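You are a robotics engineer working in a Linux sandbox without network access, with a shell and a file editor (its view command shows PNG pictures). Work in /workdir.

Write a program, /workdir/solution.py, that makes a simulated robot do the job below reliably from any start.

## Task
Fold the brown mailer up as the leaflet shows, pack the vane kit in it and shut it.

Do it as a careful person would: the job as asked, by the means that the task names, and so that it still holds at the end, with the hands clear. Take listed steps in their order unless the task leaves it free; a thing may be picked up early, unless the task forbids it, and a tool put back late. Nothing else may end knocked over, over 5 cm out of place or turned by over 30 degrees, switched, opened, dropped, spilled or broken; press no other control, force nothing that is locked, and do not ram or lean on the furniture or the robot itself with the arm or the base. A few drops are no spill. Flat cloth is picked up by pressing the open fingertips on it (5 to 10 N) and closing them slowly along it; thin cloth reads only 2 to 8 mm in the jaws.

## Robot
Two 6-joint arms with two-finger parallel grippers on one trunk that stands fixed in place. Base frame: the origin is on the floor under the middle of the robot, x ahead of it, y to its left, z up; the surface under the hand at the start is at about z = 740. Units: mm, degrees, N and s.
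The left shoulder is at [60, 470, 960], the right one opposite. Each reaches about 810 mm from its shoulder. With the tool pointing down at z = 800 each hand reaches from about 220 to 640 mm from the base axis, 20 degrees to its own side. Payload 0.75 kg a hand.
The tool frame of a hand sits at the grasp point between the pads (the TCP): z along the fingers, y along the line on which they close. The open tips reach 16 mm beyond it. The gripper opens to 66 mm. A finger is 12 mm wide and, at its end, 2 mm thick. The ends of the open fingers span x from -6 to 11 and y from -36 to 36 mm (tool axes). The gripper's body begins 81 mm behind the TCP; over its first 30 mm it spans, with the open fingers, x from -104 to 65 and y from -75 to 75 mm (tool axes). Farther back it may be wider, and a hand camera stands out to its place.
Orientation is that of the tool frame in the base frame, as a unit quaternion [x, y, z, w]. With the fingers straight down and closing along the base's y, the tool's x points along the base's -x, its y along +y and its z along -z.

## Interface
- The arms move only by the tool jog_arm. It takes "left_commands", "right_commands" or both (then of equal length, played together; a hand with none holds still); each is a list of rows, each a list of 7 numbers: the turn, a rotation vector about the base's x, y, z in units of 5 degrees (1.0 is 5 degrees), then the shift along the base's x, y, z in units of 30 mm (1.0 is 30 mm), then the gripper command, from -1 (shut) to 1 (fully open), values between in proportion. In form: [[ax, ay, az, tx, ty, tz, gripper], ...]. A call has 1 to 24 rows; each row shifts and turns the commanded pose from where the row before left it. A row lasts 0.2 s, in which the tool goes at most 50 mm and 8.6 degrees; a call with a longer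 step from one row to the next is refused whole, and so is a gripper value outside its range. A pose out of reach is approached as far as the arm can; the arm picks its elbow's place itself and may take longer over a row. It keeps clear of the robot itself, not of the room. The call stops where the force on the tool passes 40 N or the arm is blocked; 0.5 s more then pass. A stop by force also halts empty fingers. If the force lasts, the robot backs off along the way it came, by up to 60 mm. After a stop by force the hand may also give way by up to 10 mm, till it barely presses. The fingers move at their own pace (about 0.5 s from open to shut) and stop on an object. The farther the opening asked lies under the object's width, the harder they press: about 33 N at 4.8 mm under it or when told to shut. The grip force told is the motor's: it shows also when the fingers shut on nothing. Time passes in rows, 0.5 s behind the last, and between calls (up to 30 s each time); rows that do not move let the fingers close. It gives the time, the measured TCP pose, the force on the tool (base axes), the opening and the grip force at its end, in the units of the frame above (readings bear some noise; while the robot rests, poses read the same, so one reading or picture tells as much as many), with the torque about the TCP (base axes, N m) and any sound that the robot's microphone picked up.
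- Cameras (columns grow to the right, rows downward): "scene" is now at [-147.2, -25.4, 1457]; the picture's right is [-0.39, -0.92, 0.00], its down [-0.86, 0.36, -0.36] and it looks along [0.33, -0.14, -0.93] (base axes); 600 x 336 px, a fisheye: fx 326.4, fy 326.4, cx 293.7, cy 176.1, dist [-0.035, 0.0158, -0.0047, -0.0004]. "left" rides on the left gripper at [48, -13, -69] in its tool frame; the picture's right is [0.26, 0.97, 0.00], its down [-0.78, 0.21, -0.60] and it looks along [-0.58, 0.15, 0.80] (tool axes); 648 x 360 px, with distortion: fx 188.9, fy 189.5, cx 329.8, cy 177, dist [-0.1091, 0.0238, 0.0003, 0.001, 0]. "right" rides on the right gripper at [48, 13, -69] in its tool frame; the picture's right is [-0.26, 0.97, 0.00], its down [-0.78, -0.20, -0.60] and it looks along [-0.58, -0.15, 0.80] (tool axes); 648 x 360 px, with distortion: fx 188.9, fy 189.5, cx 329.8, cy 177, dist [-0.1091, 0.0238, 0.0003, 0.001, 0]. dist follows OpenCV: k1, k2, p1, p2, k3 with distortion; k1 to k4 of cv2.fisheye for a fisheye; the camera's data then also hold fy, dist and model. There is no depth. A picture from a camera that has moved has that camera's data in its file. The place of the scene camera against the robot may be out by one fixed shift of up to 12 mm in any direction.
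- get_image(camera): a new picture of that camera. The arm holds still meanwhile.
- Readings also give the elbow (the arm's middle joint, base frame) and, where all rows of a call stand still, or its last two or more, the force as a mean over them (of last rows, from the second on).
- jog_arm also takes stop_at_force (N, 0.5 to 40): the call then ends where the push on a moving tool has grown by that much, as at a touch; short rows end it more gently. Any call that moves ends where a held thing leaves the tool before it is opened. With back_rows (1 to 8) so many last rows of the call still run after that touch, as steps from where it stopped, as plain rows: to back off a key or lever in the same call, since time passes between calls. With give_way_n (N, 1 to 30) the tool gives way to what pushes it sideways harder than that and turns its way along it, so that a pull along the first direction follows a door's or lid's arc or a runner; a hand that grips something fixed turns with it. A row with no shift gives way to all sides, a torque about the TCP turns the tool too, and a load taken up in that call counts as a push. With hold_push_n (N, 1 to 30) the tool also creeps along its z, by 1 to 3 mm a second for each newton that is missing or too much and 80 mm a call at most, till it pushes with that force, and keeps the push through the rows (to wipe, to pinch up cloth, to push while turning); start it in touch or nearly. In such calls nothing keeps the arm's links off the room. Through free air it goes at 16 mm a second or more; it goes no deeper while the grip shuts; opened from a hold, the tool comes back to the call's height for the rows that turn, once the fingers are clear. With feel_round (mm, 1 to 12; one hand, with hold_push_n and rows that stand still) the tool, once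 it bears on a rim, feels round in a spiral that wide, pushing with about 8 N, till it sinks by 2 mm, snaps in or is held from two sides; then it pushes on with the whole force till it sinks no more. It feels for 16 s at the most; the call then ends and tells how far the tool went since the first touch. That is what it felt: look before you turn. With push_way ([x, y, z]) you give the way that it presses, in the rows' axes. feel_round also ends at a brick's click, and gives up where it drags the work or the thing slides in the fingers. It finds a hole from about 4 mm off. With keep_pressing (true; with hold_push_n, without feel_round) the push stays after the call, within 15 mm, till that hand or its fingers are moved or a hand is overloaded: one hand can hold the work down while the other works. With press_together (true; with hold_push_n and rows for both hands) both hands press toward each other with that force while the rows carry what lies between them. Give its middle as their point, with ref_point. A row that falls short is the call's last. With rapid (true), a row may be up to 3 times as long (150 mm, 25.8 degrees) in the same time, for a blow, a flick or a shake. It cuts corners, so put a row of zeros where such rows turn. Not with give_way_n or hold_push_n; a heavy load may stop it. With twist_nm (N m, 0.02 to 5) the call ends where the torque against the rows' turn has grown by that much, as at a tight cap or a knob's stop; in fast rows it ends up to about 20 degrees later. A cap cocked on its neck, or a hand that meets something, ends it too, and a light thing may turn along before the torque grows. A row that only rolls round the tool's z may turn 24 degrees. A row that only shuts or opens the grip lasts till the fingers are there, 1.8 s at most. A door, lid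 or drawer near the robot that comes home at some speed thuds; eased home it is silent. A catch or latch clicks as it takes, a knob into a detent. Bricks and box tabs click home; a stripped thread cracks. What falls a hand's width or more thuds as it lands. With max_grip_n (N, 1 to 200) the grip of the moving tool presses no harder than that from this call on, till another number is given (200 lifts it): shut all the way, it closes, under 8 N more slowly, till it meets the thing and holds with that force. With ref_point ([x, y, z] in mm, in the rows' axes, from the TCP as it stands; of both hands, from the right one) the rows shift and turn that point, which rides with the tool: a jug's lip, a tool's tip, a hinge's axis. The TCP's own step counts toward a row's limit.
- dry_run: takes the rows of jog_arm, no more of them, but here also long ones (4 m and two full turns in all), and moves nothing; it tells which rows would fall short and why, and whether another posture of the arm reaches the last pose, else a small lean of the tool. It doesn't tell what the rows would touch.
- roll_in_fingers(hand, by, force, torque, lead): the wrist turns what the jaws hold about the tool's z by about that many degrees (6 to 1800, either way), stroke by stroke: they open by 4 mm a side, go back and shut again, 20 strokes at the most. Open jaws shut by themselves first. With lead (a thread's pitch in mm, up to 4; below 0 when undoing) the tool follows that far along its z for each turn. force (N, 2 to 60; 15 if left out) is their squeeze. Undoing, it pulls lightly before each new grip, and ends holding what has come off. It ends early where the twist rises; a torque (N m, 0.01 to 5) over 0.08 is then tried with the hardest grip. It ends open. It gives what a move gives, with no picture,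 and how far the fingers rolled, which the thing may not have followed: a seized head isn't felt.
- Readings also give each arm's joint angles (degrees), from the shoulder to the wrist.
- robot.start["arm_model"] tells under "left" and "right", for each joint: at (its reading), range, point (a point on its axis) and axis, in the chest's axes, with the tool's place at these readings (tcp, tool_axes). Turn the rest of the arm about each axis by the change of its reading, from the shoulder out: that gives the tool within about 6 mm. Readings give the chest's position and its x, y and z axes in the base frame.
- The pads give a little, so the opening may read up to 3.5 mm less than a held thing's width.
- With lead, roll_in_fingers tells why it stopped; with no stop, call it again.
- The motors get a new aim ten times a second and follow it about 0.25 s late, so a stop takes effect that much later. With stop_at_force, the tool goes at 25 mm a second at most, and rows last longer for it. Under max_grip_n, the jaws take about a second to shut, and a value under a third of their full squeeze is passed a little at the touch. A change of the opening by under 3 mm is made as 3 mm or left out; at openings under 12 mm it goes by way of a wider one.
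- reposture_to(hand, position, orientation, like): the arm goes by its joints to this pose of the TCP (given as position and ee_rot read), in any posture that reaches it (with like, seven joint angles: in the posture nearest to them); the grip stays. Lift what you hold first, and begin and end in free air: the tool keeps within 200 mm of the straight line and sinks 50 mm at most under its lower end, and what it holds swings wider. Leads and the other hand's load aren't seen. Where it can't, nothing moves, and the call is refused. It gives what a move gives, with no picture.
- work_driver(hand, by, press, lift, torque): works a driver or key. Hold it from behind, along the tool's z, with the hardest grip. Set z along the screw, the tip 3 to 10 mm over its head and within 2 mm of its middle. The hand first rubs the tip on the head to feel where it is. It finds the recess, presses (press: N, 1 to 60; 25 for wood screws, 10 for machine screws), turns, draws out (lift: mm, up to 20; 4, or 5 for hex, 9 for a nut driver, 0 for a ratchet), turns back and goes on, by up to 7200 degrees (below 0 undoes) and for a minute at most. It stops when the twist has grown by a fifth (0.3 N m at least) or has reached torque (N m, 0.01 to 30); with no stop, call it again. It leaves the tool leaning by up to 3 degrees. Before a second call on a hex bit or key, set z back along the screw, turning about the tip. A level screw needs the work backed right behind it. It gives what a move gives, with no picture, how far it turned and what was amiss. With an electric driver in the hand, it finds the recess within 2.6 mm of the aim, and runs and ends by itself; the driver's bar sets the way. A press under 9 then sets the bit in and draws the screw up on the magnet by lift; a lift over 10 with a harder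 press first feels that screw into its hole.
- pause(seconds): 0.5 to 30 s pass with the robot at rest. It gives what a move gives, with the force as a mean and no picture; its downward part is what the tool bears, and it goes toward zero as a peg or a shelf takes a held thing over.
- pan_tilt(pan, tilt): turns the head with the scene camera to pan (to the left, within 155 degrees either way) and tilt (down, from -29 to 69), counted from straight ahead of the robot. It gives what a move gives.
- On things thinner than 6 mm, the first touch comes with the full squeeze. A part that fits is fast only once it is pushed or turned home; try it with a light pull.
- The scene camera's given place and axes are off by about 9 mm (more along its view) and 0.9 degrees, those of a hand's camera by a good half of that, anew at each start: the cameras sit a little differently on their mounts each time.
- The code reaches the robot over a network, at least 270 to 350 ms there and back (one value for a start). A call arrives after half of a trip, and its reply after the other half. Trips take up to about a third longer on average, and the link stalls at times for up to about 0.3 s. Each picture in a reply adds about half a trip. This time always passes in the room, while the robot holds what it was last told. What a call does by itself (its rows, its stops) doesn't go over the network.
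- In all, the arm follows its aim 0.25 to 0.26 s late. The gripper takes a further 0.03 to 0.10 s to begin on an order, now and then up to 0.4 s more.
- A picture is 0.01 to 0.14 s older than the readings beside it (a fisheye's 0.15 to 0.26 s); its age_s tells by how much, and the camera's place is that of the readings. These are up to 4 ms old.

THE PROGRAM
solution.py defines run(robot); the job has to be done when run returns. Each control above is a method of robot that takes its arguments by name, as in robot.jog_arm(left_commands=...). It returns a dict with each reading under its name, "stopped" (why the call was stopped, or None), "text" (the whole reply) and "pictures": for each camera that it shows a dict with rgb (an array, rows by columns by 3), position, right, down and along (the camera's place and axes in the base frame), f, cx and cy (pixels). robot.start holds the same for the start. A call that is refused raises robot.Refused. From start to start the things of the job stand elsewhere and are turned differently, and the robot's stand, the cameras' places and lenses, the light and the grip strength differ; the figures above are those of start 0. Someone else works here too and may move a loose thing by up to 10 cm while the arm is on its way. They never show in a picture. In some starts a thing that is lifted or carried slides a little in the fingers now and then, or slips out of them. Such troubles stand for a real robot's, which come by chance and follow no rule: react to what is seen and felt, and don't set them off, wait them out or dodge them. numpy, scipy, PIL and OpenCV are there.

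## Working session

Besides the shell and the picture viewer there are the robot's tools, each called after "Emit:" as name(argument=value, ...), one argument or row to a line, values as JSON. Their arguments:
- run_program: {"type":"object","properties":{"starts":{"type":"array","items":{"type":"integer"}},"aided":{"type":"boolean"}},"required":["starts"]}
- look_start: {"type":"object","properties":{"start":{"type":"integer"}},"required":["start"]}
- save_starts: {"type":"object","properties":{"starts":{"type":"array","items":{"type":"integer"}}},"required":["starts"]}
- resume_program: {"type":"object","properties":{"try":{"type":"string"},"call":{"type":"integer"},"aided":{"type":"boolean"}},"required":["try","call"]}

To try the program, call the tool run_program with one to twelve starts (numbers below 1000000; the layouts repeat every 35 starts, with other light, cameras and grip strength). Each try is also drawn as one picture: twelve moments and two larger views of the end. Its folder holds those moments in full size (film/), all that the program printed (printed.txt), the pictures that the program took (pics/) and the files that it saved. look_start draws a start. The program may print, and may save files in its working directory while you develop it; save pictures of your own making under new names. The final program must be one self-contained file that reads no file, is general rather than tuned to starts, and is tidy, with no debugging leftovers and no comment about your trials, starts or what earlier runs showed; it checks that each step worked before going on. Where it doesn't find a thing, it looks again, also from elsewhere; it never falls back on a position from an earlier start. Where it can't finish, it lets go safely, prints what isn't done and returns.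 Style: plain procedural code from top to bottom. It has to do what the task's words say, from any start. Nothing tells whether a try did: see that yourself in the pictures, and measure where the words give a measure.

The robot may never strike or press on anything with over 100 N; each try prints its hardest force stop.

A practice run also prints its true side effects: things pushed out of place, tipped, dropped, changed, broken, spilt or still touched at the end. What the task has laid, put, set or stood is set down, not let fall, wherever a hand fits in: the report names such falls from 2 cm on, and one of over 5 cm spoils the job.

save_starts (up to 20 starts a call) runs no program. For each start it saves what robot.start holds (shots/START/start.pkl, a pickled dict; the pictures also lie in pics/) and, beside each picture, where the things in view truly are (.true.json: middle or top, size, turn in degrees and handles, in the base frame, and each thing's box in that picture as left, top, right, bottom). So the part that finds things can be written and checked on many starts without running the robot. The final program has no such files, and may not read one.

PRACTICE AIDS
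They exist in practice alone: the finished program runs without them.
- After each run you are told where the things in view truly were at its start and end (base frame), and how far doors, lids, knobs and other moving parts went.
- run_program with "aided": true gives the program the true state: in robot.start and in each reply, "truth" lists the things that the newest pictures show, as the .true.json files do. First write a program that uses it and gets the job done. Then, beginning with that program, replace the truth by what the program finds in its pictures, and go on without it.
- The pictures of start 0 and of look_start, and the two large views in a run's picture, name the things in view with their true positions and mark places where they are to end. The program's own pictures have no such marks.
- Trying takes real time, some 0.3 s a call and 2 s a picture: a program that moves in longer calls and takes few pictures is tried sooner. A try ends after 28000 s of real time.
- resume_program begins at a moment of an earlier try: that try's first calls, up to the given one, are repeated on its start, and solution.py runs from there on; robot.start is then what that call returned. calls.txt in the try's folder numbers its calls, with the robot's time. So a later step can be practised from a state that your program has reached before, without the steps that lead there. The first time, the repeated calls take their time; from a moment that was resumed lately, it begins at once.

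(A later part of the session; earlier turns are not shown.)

```bash
cd /workdir && cat src/a_kin.py src/b_see.py
```

```text
import re
from collections import namedtuple

import numpy as np
import cv2
from scipy.ndimage import map_coordinates
from scipy.optimize import least_squares
from scipy.spatial.transform import Rotation

# ---------------------------------------------------------------- geometry

TABLE = 740.0
HANDS = ('left', 'right')
SIDE = {'left': 1.0, 'right': -1.0}
OTHER = {'left': 'right', 'right': 'left'}
SENSE = {'left': np.array([-1, 1, 1, -1, 1, -1]), 'right': np.ones(6)}
UPPER_ARM, ELBOW_OFFSET, FOREARM, WRIST_TO_TCP = 300.0, 59.55, 300.0, 199.8
FLANGE = np.array([[0, 0, 1.0], [0, 1, 0], [-1, 0, 0]])
TIP = np.array([3.0, 0.0, 16.0])


def rx(a):
    c, s = np.cos(np.radians(a)), np.sin(np.radians(a))
    return np.array([[1, 0, 0], [0, c, -s], [0, s, c]])


def ry(a):
    c, s = np.cos(np.radians(a)), np.sin(np.radians(a))
    return np.array([[c, 0, s], [0, 1, 0], [-s, 0, c]])


def rz(a):
    c, s = np.cos(np.radians(a)), np.sin(np.radians(a))
    return np.array([[c, -s, 0], [s, c, 0], [0, 0, 1]])


def rotvec(R):
    return Rotation.from_matrix(R).as_rotvec(degrees=True)


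def rotmat(v):
    return cv2.Rodrigues(np.radians(np.asarray(v, float)))[0]


def unit(v):
    v = np.asarray(v, float)
    return v / np.linalg.norm(v)


def wrap(a, span=360.0):
    return (a + span / 2) % span - span / 2


def shoulder(hand):
    return np.array([60.0, 470.0 * SIDE[hand], 960.0])


def forward(hand, q):
    """TCP place and axes for the six joint angles."""
    R = rz(q[0]) @ ry(q[1])
    p = shoulder(hand) + R @ [ELBOW_OFFSET, 0, UPPER_ARM]
    R = R @ ry(q[2] - 90)
    p = p + R @ [FOREARM, 0, 0]
    R = R @ rx(q[3]) @ ry(q[4])
    return p + R @ [WRIST_TO_TCP, 0, 0], R @ rx(q[5]) @ FLANGE


def inverse(hand, p, R, near=None):
    """Joint angles for a TCP pose, elbow up, with the wrist bent forward or else as near as may be to given angles."""
    w = p - WRIST_TO_TCP * R[:, 2] - shoulder(hand)
    flat, far = np.hypot(w[0], w[1]), np.linalg.norm(w)
    upper = np.hypot(UPPER_ARM, ELBOW_OFFSET)
    skew = np.arctan2(ELBOW_OFFSET, UPPER_ARM)
    at_shoulder = np.arccos(np.clip((upper**2 + far**2 - FOREARM**2) / (2 * upper * far), -1, 1))
    at_elbow = np.arccos(np.clip((upper**2 + FOREARM**2 - far**2) / (2 * upper * FOREARM), -1, 1))
    arm = np.degrees([np.arctan2(w[1], w[0]), np.pi / 2 - np.arctan2(w[2], flat) - at_shoulder - skew,
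                      np.pi - at_elbow + skew])
    M = (rz(arm[0]) @ ry(arm[1] + arm[2] - 90)).T @ R @ FLANGE.T
    wrist = np.degrees([np.arctan2(M[1, 0], -M[2, 0]), np.arccos(np.clip(M[0, 0], -1, 1)),
                        np.arctan2(M[0, 1], M[0, 2])])
    if near is not None:
        turns = [wrap(w - near[3:]) for w in (wrist, wrist * [1, -1, 1] + [180, 0, 180])]
        wrist = near[3:] + min(turns, key=np.linalg.norm)
    return np.r_[arm, wrist]


# ---------------------------------------------------------------- the mailer
# Its own axes: x to the right along the front wall, y toward the lid, z up, origin under the base's middle.

CARD = 2.7
# Where the mailer is put (x, y and turn) to pry its front up, to break its back crease and for the rest; where the kit waits.
FIRST_PLACE = np.array([352.0, 0.0, -145.0])
SECOND_PLACE = np.array([327.0, -10.0, -113.0])
WORK_PLACE = np.array([378.0, 0.0, -90.0])
KIT_PLACE = np.array([470.0, -330.0])


def mailer_panels():
    """name -> (parent, point on the crease, axis of the crease, outline of the flat panel)"""
    def mirrored(half):
        return half + [(-x, y) for x, y in half[::-1]]

    panels = {
        'base': (None, (0, 0), (1, 0), mirrored([(88.3, -52.5), (88.3, 52.5)])),
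        'front': ('base', (0, -52.5), (-1, 0),
                  mirrored([(4, -95.5), (9, -100), (11, -105.4), (84.9, -105.4), (84.9, -52.5)])),
        'back': ('base', (0, 52.5), (1, 0), mirrored([(84.9, 52.5), (84.9, 105.4)])),
        'lid': ('back', (0, 105.4), (1, 0), mirrored([(77.1, 105.4), (77.1, 207)])),
        'tuck': ('lid', (0, 207), (1, 0), mirrored([(72, 207), (72, 233), (70.2, 241.3), (64.3, 249.3), (54.3, 253.5)])),
    }
    ear = [(84.9, 55.5), (129.5, 55.5), (132.4, 58.3), (132.4, 88), (107, 102.3), (84.9, 103.3)]
    right = {
        'outer': ('base', 88.3, [(88.3, -54), (141.3, -54), (141.3, 54), (88.3, 54)]),
        'top': ('outer', 141.3, [(141.3, -50), (148.2, -49.8), (148.2, 49.8), (141.3, 50)]),
        'inner': ('top', 148.2, [(148.2, -49.8), (198.6, -46.6), (198.6, -36.5), (200.3, -35.5), (200.3, -20), (198.6, -19),
                                 (198.6, 19), (200.3, 20), (200.3, 35.5), (198.6, 36.5), (198.6, 46.6), (148.2, 49.8)]),
        'front ear': ('front', 84.9, [(x, -y) for x, y in ear[::-1]]),
        'back ear': ('back', 84.9, ear),
        'wing': ('lid', 77.1, [(77.1, 107.5), (83, 108.8), (95.3, 116.5), (106.6, 128.4), (120.2, 150.3), (120.2, 185.2),
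                               (77.1, 200.5)]),
    }
    for side, s in (('left', -1), ('right', 1)):
        for name, (parent, x, outline) in right.items():
            parent = f'{side} {parent}' if parent in right else parent
            panels[f'{side} {name}'] = (parent, (s * x, 0), (0, -s), [(s * u, v) for u, v in outline[::s]])
    return panels


PANELS = mailer_panels()
CREASES = list(PANELS)[1:]


def panel_frames(angles, lying='base'):
    """name -> (R, t) that take a point of the flat blank to its folded place, with one panel lying where it was."""
    frames = {'base': (np.eye(3), np.zeros(3))}
    for name, angle in zip(CREASES, angles):
        parent, point, axis, _ = PANELS[name]
        pivot = np.array([*point, CARD / 2])
        turn = rotmat(np.array([*axis, 0.0]) * angle)
        R, t = frames[parent]
        frames[name] = (R @ turn, R @ (pivot - turn @ pivot) + t)
    level, place = frames[lying]
    return {name: (level.T @ R, level.T @ (t - place)) for name, (R, t) in frames.items()}


def outline_samples(step=4.0):
    """Points along every panel's rim: panel number, flat place, outward direction, and whether it is clear of corners."""
    rows = []
    for k, (_, _, _, outline) in enumerate(PANELS.values()):
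        corners = np.array(outline, float)
        for a, b in zip(corners, np.roll(corners, -1, 0)):
            length = np.linalg.norm(b - a)
            n = int(np.ceil(length / step))
            for i in range(n):
                rows.append([k, *(a + (b - a) * i / n), (b[1] - a[1]) / length, (a[0] - b[0]) / length, i > 0])
    rows = np.array(rows)
    return rows[:, 0].astype(int), rows[:, 1:3], rows[:, 3:5], rows[:, 5] > 0


RIM_PANEL, RIM_PLACE, RIM_OUT, RIM_PLAIN = outline_samples()

# ---------------------------------------------------------------- what is known
# One vector holds every estimate, with one covariance: each arm's joint errors, the scene camera's error,
# the mailer's place and turn, its crease angles, and the passing error of the camera in use.

JOINTS = {'left': slice(0, 6), 'right': slice(6, 12)}
HEAD, PLACE, ANGLES, JITTER = slice(12, 18), slice(18, 21), slice(21, 37), slice(37, 43)
CAMERA_AXES = np.array([[0.2558, -0.7764, -0.576], [0.9667, 0.2058, 0.1519], [0.0006, -0.5957, 0.8032]])

S = {}


def start_state(robot):
    spread = np.r_[[0.7, 1.0, 1.0, 2.5, 2.5, 2.5] * 2, [6, 6, 9, 0.7, 0.7, 0.7], [20, 20, 5], [0.05] * 16, [1] * 6]
    S.update(x=np.zeros(43), P=np.diag(spread**2), lying='base', reply=robot.start, head=None, white={}, mount={}, aim={},
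             goal={}, sent={}, lead={}, trail={}, push={}, grip={}, clicks=0, mishaps=0, done=set(), carrying=False)
    S['x'][PLACE] = WORK_PLACE
    for hand in HANDS:
        flip = np.diag([1, SIDE[hand], 1])
        S['mount'][hand] = (flip @ [47.5, -13.0, -69.6], flip @ CAMERA_AXES @ np.diag([SIDE[hand], 1, 1]))
        S['grip'][hand] = 1.0
        S['trail'][hand] = np.array([[0.25, 1.8, 0.6, 0.35, 0.35, 0.4], [-0.25, -0.4, -0.3, -0.35, -0.35, -0.4]])
        rest_where_it_is(hand)


def reading(hand):
    reply = S['reply']
    return np.array(reply[hand + '_position'], float), Rotation.from_quat(reply[hand + '_ee_rot']).as_matrix()


def width(hand):
    return S['reply'][hand + '_gripper_width']


def joints(hand):
    return inverse(hand, *reading(hand), np.delete(S['reply'][hand + '_joint angles'], 2) * SENSE[hand])


def mailer_pose(x=None):
    px, py, turn = (S['x'] if x is None else x)[PLACE]
    return np.array([px, py, TABLE]), rz(turn)


def angle(name):
    return S['x'][ANGLES][CREASES.index(name)]


def forget(index, spread):
    """Cuts estimates loose from the others and gives them a new spread."""
    for i, s in zip(index, np.broadcast_to(spread, len(index))):
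        S['P'][i, :] = S['P'][:, i] = 0
        S['P'][i, i] = s * s


def expect(name, value, spread):
    i = ANGLES.start + CREASES.index(name)
    S['x'][i] = value
    forget([i], spread)


def may_have_moved(mm, degrees):
    S['P'][PLACE, PLACE] += np.diag([mm * mm, mm * mm, degrees * degrees])


def may_have_bent(degrees):
    if angle('front') > 20:
        S['P'][ANGLES, ANGLES] += np.eye(len(CREASES)) * degrees**2


# ---------------------------------------------------------------- cameras

def project(pic, pts):
    """Pixels of points that are given in the camera's own axes."""
    z = np.maximum(pts[..., 2], 1.0)
    x, y = pts[..., 0] / z, pts[..., 1] / z
    k, r2 = pic['dist'], x * x + y * y
    if pic['model'] == 'fisheye':
        r = np.sqrt(r2) + 1e-9
        t = np.arctan(r)
        s = t * (1 + k[0] * t**2 + k[1] * t**4 + k[2] * t**6 + k[3] * t**8) / r
        u, v = x * s, y * s
    else:
        near = np.minimum(r2, 6.0)
        s = 1 + k[0] * near + k[1] * near**2
        u = x * s + 2 * k[2] * x * y + k[3] * (r2 + 2 * x * x)
        v = y * s + k[2] * (r2 + 2 * y * y) + 2 * k[3] * x * y
    return np.stack([pic['f'] * u + pic['cx'], pic['fy'] * v + pic['cy']], -1)


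def take(robot, camera):
    pic = dict(robot.get_image(camera=camera)['pictures'][camera], name=camera)
    if camera in HANDS:
        pic['joints'] = joints(camera)
    rgb = cv2.GaussianBlur(pic['rgb'].astype(np.float32), (0, 0), 0.7)
    red, blue, light = rgb[..., 0], rgb[..., 2], rgb.max(2)
    plain = (light > 0.7 * np.percentile(light, 90)) & (np.abs(red - blue) < 0.25 * light)
    if camera not in S['white']:
        S['white'][camera] = np.median(rgb[plain], 0)
    rgb = rgb / S['white'][camera]
    light, brown = rgb.max(2), rgb[..., 0] - rgb[..., 2]
    vote = (np.where(brown > 0.22 * light, 1, -1) * (light > 0.4)).astype(np.float32)
    return dict(pic, light=light, brown=brown, vote=vote, blue=rgb[..., 2] - rgb[..., :2].max(2))


def camera_pose(pic, x=None):
    x = S['x'] if x is None else x
    if pic['name'] == 'scene':
        R = np.column_stack([pic['right'], pic['down'], pic['along']]) @ rotmat(x[HEAD][3:])
        p = pic['position'] + R @ x[HEAD][:3]
    else:
        hand = pic['name']
        p, R = forward(hand, pic['joints'] + x[JOINTS[hand]])
        p, R = p + R @ S['mount'][hand][0], R @ S['mount'][hand][1]
    return p + x[JITTER][:3], rotmat(x[JITTER][3:]) @ R


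def pixels(pic, points, x=None):
    p, R = camera_pose(pic, x)
    return project(pic, (points - p) @ R)


def sample(image, uv, outside=0.0):
    return map_coordinates(image, [uv[..., 1], uv[..., 0]], order=1, cval=outside)


def finger_edges():
    """Points on the outline of the open fingertips in the tool's axes, each with the way its edge runs."""
    points, runs = [], []
    for s in (-1, 1):
        a, b = np.array([-1.8, 33 * s, 16]), np.array([8.4, 33.15 * s, 16])
        from_a, from_b = np.array([-0.32, 0.08 * s, -1]), np.array([0.2, 0.43 * s, -1])
        for t in np.arange(2, 26, 1.5):
            points += [a + from_a * t, b + from_b * t]
            runs += [-from_a * s, from_b * s]
        for t in np.arange(0.2, 0.81, 0.075):
            points.append(a + (b - a) * t)
            runs.append(unit(b - a) * s)
    return np.array(points), np.array(runs)


def find_mount(pic):
    """Finds where the camera sits on the hand from the open fingertips in its picture."""
    hand = pic['name']
    place, axes = S['mount'][hand]
    points, runs = finger_edges()

    def seen(shift):
        return project(pic, (points - place - shift[..., None, :]) @ axes)

    run = project(pic, (points + 0.1 * runs - place) @ axes) - seen(np.zeros(3))
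    out = np.c_[run[:, 1], -run[:, 0]] / np.linalg.norm(run, axis=1)[:, None]
    dark = np.minimum(pic['light'], 0.6)
    best = np.zeros(3)
    for step, count, gap, blur in ((1.5, 10, 2.5, 1.5), (0.5, 4, 1.2, 0.7), (0.15, 4, 0.8, 0.4)):
        span = np.arange(-count, count + 1) * step
        shifts = best + np.stack(np.meshgrid(span, span, span), -1).reshape(-1, 3)
        uv, image = seen(shifts), cv2.GaussianBlur(dark if step > 0.2 else pic['light'], (0, 0), blur)
        score = (sample(image, uv + gap * out) - sample(image, uv - gap * out)).mean(1)
        best = shifts[score.argmax()]
    uv = seen(best)
    contrast = sample(dark, uv + 2.5 * out) - sample(dark, uv - 2.5 * out)
    if np.mean(contrast > 0.1) < 0.75:
        return False
    S['mount'][hand] = (place + best, axes)
    return True


# ---------------------------------------------------------------- following the mailer in pictures

def folded(x, panel, flat):
    """Base-frame places of points of the flat blank."""
    frames = panel_frames(x[ANGLES], S['lying']).values()
    R, t = np.array([f[0] for f in frames]), np.array([f[1] for f in frames])
    origin, axes = mailer_pose(x)
    return (np.einsum('nij,nj->ni', R[panel], flat) + t[panel]) @ axes.T + origin


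def silhouette(pic, x):
    """The mailer's expected outline: the rim points on it, their pixels, the outward directions, and its mask."""
    faces = [np.c_[RIM_PLACE, np.full(len(RIM_PLACE), z)] for z in (0.0, CARD)]
    under, over = [pixels(pic, folded(x, RIM_PANEL, f), x) for f in faces]
    along = pixels(pic, folded(x, RIM_PANEL, faces[1] + np.c_[-RIM_OUT[:, 1], RIM_OUT[:, 0], 0 * RIM_PANEL]), x) - over
    stretch = np.linalg.norm(along, axis=1) + 1e-9
    out = np.c_[along[:, 1], -along[:, 0]] / stretch[:, None]
    mask = np.zeros(pic['light'].shape, np.uint8)
    for k in range(len(PANELS)):
        rims = [np.round(np.clip(uv[RIM_PANEL == k], -3000, 3000) * 8).astype(np.int32) for uv in (under, over)]
        for rim in rims + [(rims[0] + rims[1]) // 2]:
            cv2.fillPoly(mask, [rim], 1, shift=3)
    mask = mask.astype(np.float32)
    found = []
    for way in (out, -out):
        upper = ((over - under) * way).sum(1) > 0
        uv = np.where(upper[:, None], over, under)
        free = sum(sample(mask, uv + d * way, 1.0) for d in (2.0, 3.5, 5.0)) < 0.3
        keep = np.flatnonzero(free & (sample(mask, uv - 2 * way) > 0.7) & RIM_PLAIN & (stretch > 0.12))
        found.append((RIM_PANEL[keep], np.where(upper[:, None], faces[1], faces[0])[keep], uv[keep], way[keep]))
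    return [np.concatenate(part) for part in zip(*found)] + [mask]


def card_edges(pic, uv, out, reach):
    """How far along each outward direction the card gives way to the table, and whether such an edge was found."""
    steps = np.arange(-np.ceil(reach.max()) - 3, np.ceil(reach.max()) + 3.1, 0.5)
    line = uv[:, None] + steps[:, None] * out[:, None]
    brown, light = sample(pic['brown'], line), sample(pic['light'], line)
    fall = brown[:, 4:-8] - brown[:, 8:-4]
    inside, outside = brown[:, :-12], brown[:, 12:]
    good = (inside > 0.22 * light[:, :-12]) & (inside > 0.09) & (outside < 0.17 * light[:, 12:]) & (light[:, 12:] > 0.45)
    steps = steps[6:-6]
    score = fall * good * (np.abs(steps) <= reach[:, None]) * (1 - 0.4 * (steps / reach[:, None])**2)
    rows, best = np.arange(len(uv))[:, None], score.argmax(1)[:, None]
    around = np.clip(best + np.arange(-3, 4), 0, len(steps) - 1)
    weight = np.maximum(fall[rows, around] - 0.4 * fall[rows, best], 0) + 1e-9
    return (weight * steps[around]).sum(1) / weight.sum(1), score.max(1) > 0.03


def track(pic, rounds=9):
    """Brings the estimates into line with the mailer's outline in a picture. Gives the share of it that fits."""
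    S['x'][JITTER] = 0
    forget(range(JITTER.start, JITTER.stop), [0.6] * 3 + [0.2] * 3)
    if pic['name'] in HANDS:
        S['P'][JOINTS[pic['name']], JOINTS[pic['name']]] += np.eye(6) * 0.07**2
    prior, x = S['x'], S['x'].copy()
    known = np.linalg.inv(S['P'])
    P = S['P']
    active = np.r_[HEAD if pic['name'] == 'scene' else JOINTS[pic['name']], PLACE, ANGLES, JITTER]
    for i in range(rounds):
        panel, flat, uv, out, _ = silhouette(pic, x)
        if len(uv) < 10:
            return 0.0
        J = np.zeros((len(uv), len(x)))
        for j in active:
            nudged = x.copy()
            nudged[j] += 0.02
            J[:, j] = ((pixels(pic, folded(nudged, panel, flat), nudged) - uv) * out).sum(1) / 0.02
        doubt = np.sqrt(np.einsum('ni,ij,nj->n', J, S['P'], J)) * 0.62**i
        miss, found = card_edges(pic, uv, out, np.clip(2.5 + 2.5 * doubt, 2.5, 40))
        step = np.zeros(len(x))
        for _ in range(4):
            weight = found / (1 + ((miss - J @ step) / (0.7 + doubt))**2) / (1.5 + doubt)**2
            P = np.linalg.inv(known + J.T @ (weight[:, None] * J))
            step = P @ (J.T @ (weight * miss) + known @ (prior - x))
        x = x + step
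    visible = (sample(pic['light'], uv + 3 * out) > 0.45) & (sample(pic['light'], uv - 3 * out) > 0.3)
    fits = found & (np.abs(miss) < 1.5)
    share = (fits & visible).sum() / (visible.sum() + 10.0)
    if share > 0.4:
        S.update(x=x, P=P)
    return share


def from_above(pic, height, xs, ys):
    """Pixels of a level grid, for looking at the picture as a map."""
    X, Y = np.meshgrid(xs, ys, indexing='ij')
    return pixels(pic, np.stack([X, Y, np.full_like(X, height)], -1))


def find_mailer(pic):
    """Searches the whole table for the mailer's shape as it is folded now."""
    cell = 5.0
    xs, ys = np.arange(-200, 1000, cell), np.arange(-700, 800, cell)
    vote = sample(pic['vote'], from_above(pic, TABLE, xs, ys))
    eye, x = camera_pose(pic)[0], S['x'].copy()
    best = (-1.0,)
    for turn in np.arange(-180, 180, 3.0):
        x[PLACE.stop - 1] = turn
        rim = folded(x, RIM_PANEL, np.c_[RIM_PLACE, np.zeros(len(RIM_PLACE))]) - eye
        cast = (eye + rim * (TABLE - eye[2]) / rim[:, 2:])[:, :2] - x[PLACE][:2]
        shape = np.zeros((121, 121), np.uint8)
        for k in range(len(PANELS)):
            cv2.fillPoly(shape, [np.round((cast[RIM_PANEL == k, ::-1] / cell + 60) * 8).astype(np.int32)], 1, shift=3)
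        template = 2.0 * shape - cv2.dilate(shape, np.ones((7, 7)))
        score = cv2.matchTemplate(vote, template.astype(np.float32), cv2.TM_CCORR) / np.abs(template).sum()
        i, j = np.unravel_index(score.argmax(), score.shape)
        best = max(best, (score[i, j], xs[i + 60], ys[j + 60], turn))
    if best[0] > 0.35:
        S['x'][PLACE] = best[1:]
        forget(range(PLACE.start, PLACE.stop), [15, 15, 3])


def find_bend(pic, names):
    """Picks the bend of these creases, all alike, with which the mailer best covers what is brown in a picture."""
    def likeness(bend):
        x = S['x'].copy()
        x[[ANGLES.start + CREASES.index(name) for name in names]] = bend
        return (silhouette(pic, x)[-1] * pic['vote']).sum() - 1.5 * abs(bend - angle(names[0]))

    best = max([angle(names[0]), *range(-18, 97, 6)], key=likeness)
    for name in names:
        expect(name, best, 5)


KIT = np.array([86.0, 48.0, 26.0])


def find_kit(pic, floor=TABLE):
    """Place and turn of the blue box with the white label, or None."""
    blue = ((pic['blue'] > 0.1) & (pic['blue'] > 0.2 * pic['light'])).astype(np.uint8)
    count, labels = cv2.connectedComponents(cv2.dilate(blue, np.ones((5, 5))))
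    xs, ys = np.arange(50, 750, 8.0), np.arange(-550, 550, 8.0)
    grid = from_above(pic, floor + KIT[2] / 2, xs, ys)
    corners = np.array([[x, y, z] for x in (-0.5, 0.5) for y in (-0.5, 0.5) for z in (0, 1)]) * KIT
    ways = np.array([rz(a)[:2, 0] for a in range(0, 360, 12)]).T
    best = (0.04, None)
    for k in range(1, count):
        blob = np.argwhere((labels == k) & (blue > 0))[:, ::-1]
        if len(blob) < 50:
            continue
        inside = cv2.fillConvexPoly(np.zeros_like(blue), cv2.convexHull(blob.astype(np.int32)), 1)
        gap = np.linalg.norm(grid - blob.mean(0), axis=2)
        if not 0.15 < blue[inside > 0].mean() < 0.85 or gap.min() > 12:
            continue
        i, j = np.unravel_index(gap.argmin(), gap.shape)
        extent = (blob @ ways).max(0)

        def miss(kit):
            short = (pixels(pic, corners @ rz(kit[2]).T + [kit[0], kit[1], floor]) @ ways).max(0) - extent
            return short - 0.75 * short.mean()

        for turn in (0, 60, 120):
            fit = least_squares(miss, [xs[i], ys[j], turn], loss='soft_l1')
            error = np.sqrt(np.mean(fit.fun**2) / inside.sum())
            if error < best[0]:
                best = (error, fit.x)
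    return best[1]
```

```bash
cd /workdir && cat src/c_move.py src/d_prep.py
```

```text
# ---------------------------------------------------------------- moving
# A pose tells where the middle between the fingertips truly is, in the base frame, with the tool's axes, the grip
# and the force to push with. Each joint is sent ahead of its goal by its friction, in the way that it turns.

STIFFNESS = np.array([2.3, 3.0, 4.5, 1.0, 1.8, 0.7])
UP = np.array([0.0, 0.0, 1.0])
OPENING = 66.0

Pose = namedtuple('Pose', 'place axes grip push', defaults=(None, np.zeros(3)))


class Trouble(Exception):
    pass


def axes(heading, tilt=0.0, roll=0.0, lean=0.0):
    """Tool axes: the fingers point tilt degrees off straight down toward heading, and lean degrees to the left of it.
    With no roll they close across the heading and the camera looks along it."""
    return rz(heading) @ rx(lean) @ ry(-tilt) @ rz(roll) @ np.diag([-1.0, 1, -1])


def pose_of(hand, q):
    p, R = forward(hand, q + S['x'][JOINTS[hand]])
    return Pose(p + R @ TIP, R)


def tip_pose(hand):
    return pose_of(hand, joints(hand))


def goal_pose(hand):
    return pose_of(hand, S['goal'][hand])._replace(grip=S['grip'][hand], push=S['push'][hand])


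def joints_for(hand, pose, near=None):
    return inverse(hand, pose.place - pose.axes @ TIP, pose.axes, near) - S['x'][JOINTS[hand]]


def between(a, b, t):
    return Pose(a.place + (b.place - a.place) * t, rotmat(rotvec(b.axes @ a.axes.T) * t) @ a.axes)


def shifted(pose, by):
    return pose._replace(place=pose.place + by)


def levers(hand, q):
    """How far the fingertips go, in mm, for a degree of each joint."""
    return np.array([pose_of(hand, q + 0.01 * e).place - pose_of(hand, q).place for e in np.eye(6)]) / 0.01


def bend_for(hand, q, force):
    """How far each joint has to be sent past its place for the fingertips to push with this force."""
    return np.degrees(levers(hand, q)) / 1000 @ force / STIFFNESS if np.any(force) else np.zeros(6)


def go(robot, left=None, right=None, step=25.0, rest=0, **options):
    """Takes one hand or both through their poses, in step with each other, by at most step mm a row."""
    paths = {h: [goal_pose(h)] + list(p) for h, p in zip(HANDS, (left, right)) if p}
    length = max(len(p) for p in paths.values())
    aims = []
    for i in range(1, length):
        legs = {h: (p[min(i, len(p)) - 1], p[min(i, len(p) - 1)]) for h, p in paths.items()}
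        count = max(max(np.linalg.norm(b.place - a.place) / step, np.linalg.norm(b.push - a.push) / 5,
                        np.linalg.norm(rotvec(b.axes @ a.axes.T)) / min(7.5, 0.7 * step)) for a, b in legs.values())
        count = max(1, int(np.ceil(count - 0.05)))
        shares = np.arange(1, count + 1) / count
        if i == length - 1 and step > 12:
            shares = np.r_[shares[:-1], 1 - 0.3 / count, 1]
        grips = dict(S['grip'])
        for t in shares:
            for h, (a, b) in legs.items():
                q = joints_for(h, between(a, b, t), S['goal'][h])
                S['lead'][h] = np.clip(S['lead'][h] + (q - S['goal'][h]) / 0.12, -1, 1)
                S['goal'][h], S['push'][h] = q, a.push + (b.push - a.push) * t
                if b.grip is not None:
                    S['grip'][h] = grips[h] + (b.grip - grips[h]) * t
                S['sent'][h] = q - (S['trail'][h] * turning(h)).sum(0) + bend_for(h, q, S['push'][h])
            aims.append({h: (*forward(h, S['sent'][h]), S['grip'][h]) for h in paths})
    send(robot, aims + aims[-1:] * rest, options)
    for h in paths:
        if step > 12 and not np.any(S['push'][h]):
            learn_friction(h, 0.4)


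def note(reply):
    S['reply'] = reply
    S['clicks'] += ' '.join(re.findall('heard:.*', reply['text'])).count('click')


def send(robot, aims, options):
    """Turns aims into rows and plays them. A card that slides off a finger stops a call; the rest is played on."""
    hands = list(aims[0])
    while aims:
        rows, origins = [], []
        for i, aim in enumerate(aims):
            last = aims[i - 1] if i else S['aim']
            steps = {h: np.r_[rotvec(aim[h][1] @ last[h][1].T) / 5, (aim[h][0] - last[h][0]) / 30] for h in hands}
            parts = max(int(max(np.linalg.norm(s[:3]) / 1.7, np.linalg.norm(s[3:]) / 1.65)) + 1 for s in steps.values())
            if len(rows) + parts > 24 or (len(rows) > 12 and len(aims) > 24 and len(aims) - i < 5):
                break
            rows += [{h: [*(steps[h] / parts).round(6).tolist(), float(aim[h][2])] for h in hands}] * parts
            origins += [i] * parts
        note(robot.jog_arm(**{h + '_commands': [row[h] for row in rows] for h in hands}, **options))
        fault = S['reply']['stopped'] or next((line for line in S['reply']['text'].splitlines() if 'out of reach' in line), None)
        slipped = fault and re.search(r'row (\d+).*held thing left', S['reply']['text'])
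        if slipped:
            S['aim'].update({h: aim_after_stop(h) for h in hands})
            aims = aims[origins[int(slipped[1]) - 1]:]
        elif fault:
            for h in hands:
                rest_where_it_is(h)
                S['aim'][h] = aim_after_stop(h)
            raise Trouble(str(fault))
        else:
            S['aim'].update({h: aim[:2] for h, aim in aims[origins[-1]].items()})
            aims = aims[origins[-1] + 1:]


def aim_after_stop(hand):
    """A stopped arm is kept where it is, so its motors aim higher by its sag."""
    return forward(hand, joints(hand) - 0.8 * S['trail'][hand].mean(0))


def rest_where_it_is(hand):
    S['aim'][hand] = reading(hand)
    S['goal'][hand] = S['sent'][hand] = joints(hand)
    S['lead'][hand], S['push'][hand] = np.zeros(6), np.zeros(3)


def turning(hand):
    """For each joint, how far it has last turned backward and forward, as shares of one."""
    return (1 + np.outer([-1, 1], S['lead'][hand])) / 2


def learn_friction(hand, gain):
    """After a move through free air, what each joint trails its command by tells its friction and sag."""
    news = np.clip(joints(hand) - S['sent'][hand] - S['trail'][hand], -1.2, 1.2)
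    S['trail'][hand] = S['trail'][hand] + gain * news * (turning(hand) > 0.95)


def move(robot, hand, poses, **options):
    go(robot, **{hand: poses}, **options)


def settle(robot, hand, within=2.2, tries=2):
    """Works off what a hand in free air is away from its goal by."""
    goal = goal_pose(hand)
    for _ in range(tries):
        off = np.linalg.norm(tip_pose(hand).place - goal.place)
        if off < within:
            return
        if off > 14:
            raise Trouble(f'something is in the way of the {hand} hand')
        learn_friction(hand, 1.0)
        S['goal'][hand] = joints(hand)
        move(robot, hand, [goal], step=5)


def bear_down(robot, hand, most):
    """Changes the downward push of a hand that bears on something so that it comes to the height of its goal."""
    goal, q = goal_pose(hand), S['goal'][hand]
    high = tip_pose(hand).place[2] - goal.place[2]
    if abs(high) > 1.5:
        give = levers(hand, q)[:, 2] @ bend_for(hand, q, UP)
        move(robot, hand, [goal._replace(push=-UP * np.clip(0.9 * high / give - goal.push[2], 0, most))], step=5)


def wait(robot, seconds):
    note(robot.pause(seconds=seconds))


def feel(hand, least, most, what):
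    """Makes sure that the jaws hold something of this thickness."""
    if not least <= width(hand) <= most:
        raise Trouble(f'{what} is not in the jaws')


def posture_for(hand, poses, wrist=0):
    """Joint angles at the first pose, with the wrist bent the way that leaves its joints room through all of them."""
    choices = []
    for flip in [wrist] if wrist else (1, -1):
        q = joints_for(hand, poses[0])
        way = [np.r_[q[:3], wrap(q[3:] * [1, flip, 1] + np.array([90, 0, 90]) * (1 - flip))]]
        for a, b in zip(poses, poses[1:]):
            for t in (0.25, 0.5, 0.75, 1):
                way.append(joints_for(hand, between(a, b, t), way[-1]))
        room = ([175, 115, 175] - np.abs(np.array(way)[:, 3:] - [0, 10, 0])).min()
        choices.append((min(room, 10), way[0][4] * S['goal'][hand][4] > 0, flip, way[0]))
    return max(choices)[-1]


def reposture(robot, hand, wanted):
    """Takes an arm by its joints to these angles, or to some close by if it finds no way there."""
    for nudge in (0, 3, -3, 6):
        q = wanted - [0, nudge, 0, 0, 0, 0]
        p, R = forward(hand, q)
        try:
            S['reply'] = robot.reposture_to(hand=hand, position=p.tolist(), orientation=Rotation.from_matrix(R).as_quat().tolist(),
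                                            like=np.insert(q * SENSE[hand], 2, 0).tolist())
        except robot.Refused:
            continue
        rest_where_it_is(hand)
        if S['reply']['stopped']:
            raise Trouble(S['reply']['stopped'])
        S['aim'][hand], S['goal'][hand], S['sent'][hand] = (p, R), q, q
        return
    raise Trouble(f'the {hand} arm finds no way to its next posture')


def grip_for(opening):
    return opening / OPENING * 2 - 1


def home(hand):
    return Pose(np.array([330.0, 310.0 * SIDE[hand], TABLE + 230]), axes(-30 * SIDE[hand]), 1.0)


def swing(hand, pose, end):
    """A way to a pose along which the joints turn evenly, so that none of them meets its end."""
    start, first = S['goal'][hand], goal_pose(hand)
    count = int(max(np.abs(end - start).max() / 7.0, np.linalg.norm(pose.place - first.place) / 35)) + 1
    way = [pose_of(hand, start + (end - start) * t)._replace(place=first.place + (pose.place - first.place) * t)
           for t in np.arange(1, count) / count]
    return [p._replace(grip=pose.grip) for p in way] + [pose]


def travel(robot, then=(), wrist=0, **poses):
    """Takes hands through free air to these poses, ready for the ones that follow.
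    A wrist that has to bend the other way does so out at the side."""
    ways = {}
    for hand, pose in poses.items():
        end = posture_for(hand, [pose, *then], wrist)
        if end[4] * S['goal'][hand][4] < 0:
            aside = joints_for(hand, home(hand))[:3]
            if np.abs(S['goal'][hand][:3] - aside).max() > 5:
                there = np.r_[aside, S['goal'][hand][3:]]
                move(robot, hand, swing(hand, pose_of(hand, there), there), step=40)
            reposture(robot, hand, np.r_[aside, end[3:]])
        ways[hand] = swing(hand, pose, end)
    go(robot, **ways, step=40)


def backed(pose, by):
    """The pose drawn back along its fingers."""
    return shifted(pose, -by * pose.axes[:, 2])


def at(x, y, z, heading=0.0, tilt=0.0, roll=0.0, lean=0.0, grip=None, push=(0, 0, 0), finger=(0, 0, 0)):
    """A pose in the mailer's axes. With finger, the point meant lies that far along the jaws toward the given side."""
    origin, turn = mailer_pose()
    R = axes(heading, tilt, roll, lean)
    offset = R[:, 1] * np.sign(R[:, 1] @ finger) * np.linalg.norm(finger)
    return Pose(origin + turn @ ([x, y, z] - offset), turn @ R, grip, turn @ push)


# ---------------------------------------------------------------- looking, pressing, sliding

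# the left hand's place, heading, tilt, roll and way of bending its wrist; the right hand mirrors it
VIEWS = ((370, 170, 190, 50, 0, 0, 1), (280, 150, 120, 60, 10, -50, 1), (400, 160, 100, 90, 30, 80, 1),
         (330, 140, 90, 110, 45, 0, -1), (420, 150, 110, 100, 25, -20, -1))


def go_home(robot, *hands):
    """Lifts the hands straight up out of the work, then takes them aside."""
    rise = {h: goal_pose(h)._replace(push=np.zeros(3)) for h in hands or HANDS
            if np.linalg.norm(goal_pose(h).place - home(h).place) > 15}
    if rise:
        go(robot, **{h: [p, shifted(p, UP * np.clip(TABLE + 130 - p.place[2], 0, 110))] for h, p in rise.items()}, step=30)
        travel(robot, **{h: home(h) for h in rise})


def lift_off(robot, hand, back=60, rise=30):
    """Takes the push off a hand and draws it away."""
    pose = goal_pose(hand)._replace(push=np.zeros(3))
    move(robot, hand, [pose, backed(pose, 15)], step=12)
    move(robot, hand, [shifted(backed(pose, back), rise * UP)])


def survey(robot, *doubtful):
    """Finds the mailer with the head's camera, wherever it has got to, and how far some groups of creases are bent."""
    go_home(robot)
    for head in ((0, 50), (20, 55), (-20, 55), (0, 42)):
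        if S['head'] != head:
            S['reply'], S['head'] = robot.pan_tilt(pan=head[0], tilt=head[1]), head
        pic = take(robot, 'scene')
        may_have_moved(8, 3)
        may_have_bent(0.6)
        share = track(pic)
        if share < 0.65:
            find_mailer(pic)
            share = track(pic)
        if doubtful:
            for names in doubtful:
                find_bend(pic, names)
            may_have_moved(4, 2)
            share = track(pic)
        if share > 0.55:
            return pic
    raise Trouble('the mailer is not to be seen')


def look(robot, camera):
    """Makes sure of where the mailer is before a hand goes in."""
    may_have_moved(2.5, 1)
    may_have_bent(0.6)
    pic = take(robot, camera)
    if track(pic) < 0.62:
        may_have_moved(7, 3)
        may_have_bent(4)
        if track(pic) < max(0.75 - 0.12 * S['mishaps'], 0.45):
            raise Trouble('the mailer is not where it was')


def calibrate(robot):
    """Looks at the mailer from several postures, which tells each arm's errors."""
    for x, y, z, heading, tilt, roll, wrist in VIEWS:
        travel(robot, wrist=wrist,
               **{h: Pose(np.array([x, y * s, TABLE + z]), axes(-heading * s, tilt, roll * s), 1.0) for h, s in SIDE.items()})
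        for hand in HANDS:
            pic = take(robot, hand)
            if hand + ' camera' not in S['done'] and find_mount(pic):
                S['done'].add(hand + ' camera')
            track(pic)


def press(robot, force, sink=9.0, **poses):
    """Lowers hands from just above these poses until they bear on what is there with this force."""
    go(robot, **{h: [shifted(p, 10 * UP)] for h, p in poses.items()})
    go(robot, **{h: [p, p._replace(push=-0.4 * force * UP)] for h, p in poses.items()}, step=5)
    for more in (True, True, True, False):
        if any(tip_pose(h).place[2] < p.place[2] - sink for h, p in poses.items()):
            raise Trouble('there is nothing under the fingers')
        short = {h: force - S['reply'][h + '_ft_force'][2] for h in poses}
        if not more or max(np.abs(list(short.values()))) < 4:
            return
        go(robot, **{h: [p._replace(push=S['push'][h] - 0.7 * short[h] * UP)] for h, p in poses.items()}, step=5)


def fingertip(hand, place):
    """Shut fingers on a place, leaning toward their shoulder as far as the reach needs, and away from the trunk."""
    way = place - shoulder(hand)
    tilt = np.clip((np.hypot(*way[:2]) - 480) / 4.5, 5, 45)
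    lean = ry(np.clip((300 - place[0]) / 2.2, 0, 28))
    return Pose(place, lean @ axes(np.degrees(np.arctan2(way[1], way[0])), tilt, 30 * SIDE[hand]), -1.0)


def slide(robot, **ways):
    """Presses fingertips on the first places of their ways and draws what lies under them along."""
    ways = {h: [fingertip(h, p) for p in way] for h, way in ways.items()}
    press(robot, 15, **{h: way[0] for h, way in ways.items()})
    down = {h: np.clip(S['push'][h][2], -10, -7.5) * UP for h in ways}
    go(robot, **{h: [p._replace(push=down[h] + 4 * unit(p.place - before.place)) for before, p in zip(way, way[1:])]
                 for h, way in ways.items()}, step=12)
    ends = {h: way[-1]._replace(place=tip_pose(h).place) for h, way in ways.items()}
    go(robot, **{h: [p, shifted(p, 30 * UP)] for h, p in ends.items()}, step=12)


def look_for_kit(robot):
    """Finds the kit, with the head's camera or else with a hand's."""
    kit = find_kit(take(robot, 'scene'))
    for hand, x, y in (('right', 330, -150), ('right', 480, -200), ('right', 300, -330), ('left', 380, 130)):
        if kit is None:
            travel(robot, **{hand: Pose(np.array([x, y, TABLE + 240.0]), axes(-60 * SIDE[hand]), 1.0)})
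            kit = find_kit(take(robot, hand))
            go_home(robot)
    if kit is None:
        raise Trouble('the vane kit is not to be seen')
    return kit


def clear_table(robot):
    """Slides the kit aside, out of the way of the blank and the hands."""
    for _ in range(5):
        go_home(robot)
        kit = look_for_kit(robot)
        if np.linalg.norm(kit[:2] - KIT_PLACE) < 40:
            return
        travel(robot, right=backed(fingertip('right', np.r_[kit[:2], TABLE + 35]), 65)._replace(grip=1.0))
        near = find_kit(take(robot, 'right'))
        if near is None:
            near = kit
        if np.linalg.norm(near[:2] - kit[:2]) < 45:
            move(robot, 'right', [fingertip('right', np.r_[near[:2], TABLE + 60])])
            slide(robot, right=[np.r_[p, TABLE + KIT[2] + 2] for p in np.linspace(near[:2], KIT_PLACE, 6)])
    raise Trouble('the vane kit could not be moved aside')


def stroke(start, end):
    """The ways of one or two fingertips that take the blank from one place and turn to another, or None."""
    spots = [(s * x, y) for s in (-1, 1) for x, y in ((172, 0), (115, 0), (55, -78), (45, 155), (55, 78), (0, 35), (0, 0))]
    ways = [np.array([np.r_[p[:2], TABLE + CARD + 1] + rz(p[2]) @ [*spot, 0] for p in np.linspace(start, end, 7)])
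            for spot in spots]
    far = {h: np.array([np.hypot(*(w - shoulder(h))[:, :2].T).max() if w[:, 0].min() > 258 else 1e3 for w in ways]) for h in HANDS}
    if start[2] == end[2]:
        cost, hand, i = min((np.hypot(*spot) + 3 * max(far[h][i] - 520, 0) + 0.1 * far[h][i], h, i)
                            for h in HANDS for i, spot in enumerate(spots))
        return {hand: ways[i]}
    pairs = [((a - b)[:, 1].min(), i, j) for i, a in enumerate(ways) for j, b in enumerate(ways)
             if far['left'][i] < 600 and far['right'][j] < 600]
    apart, i, j = max(pairs, default=(0, 0, 0))
    return {'left': ways[i], 'right': ways[j]} if apart > 150 else None


def offset_from(place):
    """How far the mailer has to go, and to turn, to come to a place."""
    return np.r_[place[:2] - S['x'][PLACE][:2], wrap(place[2] - S['x'][PLACE][2])]


def square_up(robot):
    """Slides and turns the blank to where both hands reach its front wall. It is turned near the robot,
    where its long end has room to swing."""
    for _ in range(12):
        survey(robot)
        start, off = S['x'][PLACE].copy(), offset_from(FIRST_PLACE)
        if np.hypot(*off[:2]) < 10 and abs(off[2]) < 4:
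            return
        most = np.clip(off[2], -50, 50) if abs(off[2]) > 2.5 and np.hypot(*off[:2]) < 130 else 0
        for turn in (most, most / 2, 0):
            end = start + [off[0] - 25 * (abs(off[2] - turn) > 20), off[1], turn]
            ways = stroke(start, end)
            if ways:
                break
        travel(robot, **{h: fingertip(h, way[0] + 60 * UP) for h, way in ways.items()})
        slide(robot, **ways)
        S['x'][PLACE] = end
        may_have_moved(10, 4)
    raise Trouble('the blank could not be brought square')


def get_ready(robot):
    """Learns the errors of arms and cameras and makes room on the table."""
    for hand in HANDS:
        reposture(robot, hand, joints(hand))
    survey(robot)
    if 'arms' not in S['done']:
        calibrate(robot)
        S['done'].add('arms')
    clear_table(robot)
    square_up(robot)
    calibrate(robot)
```

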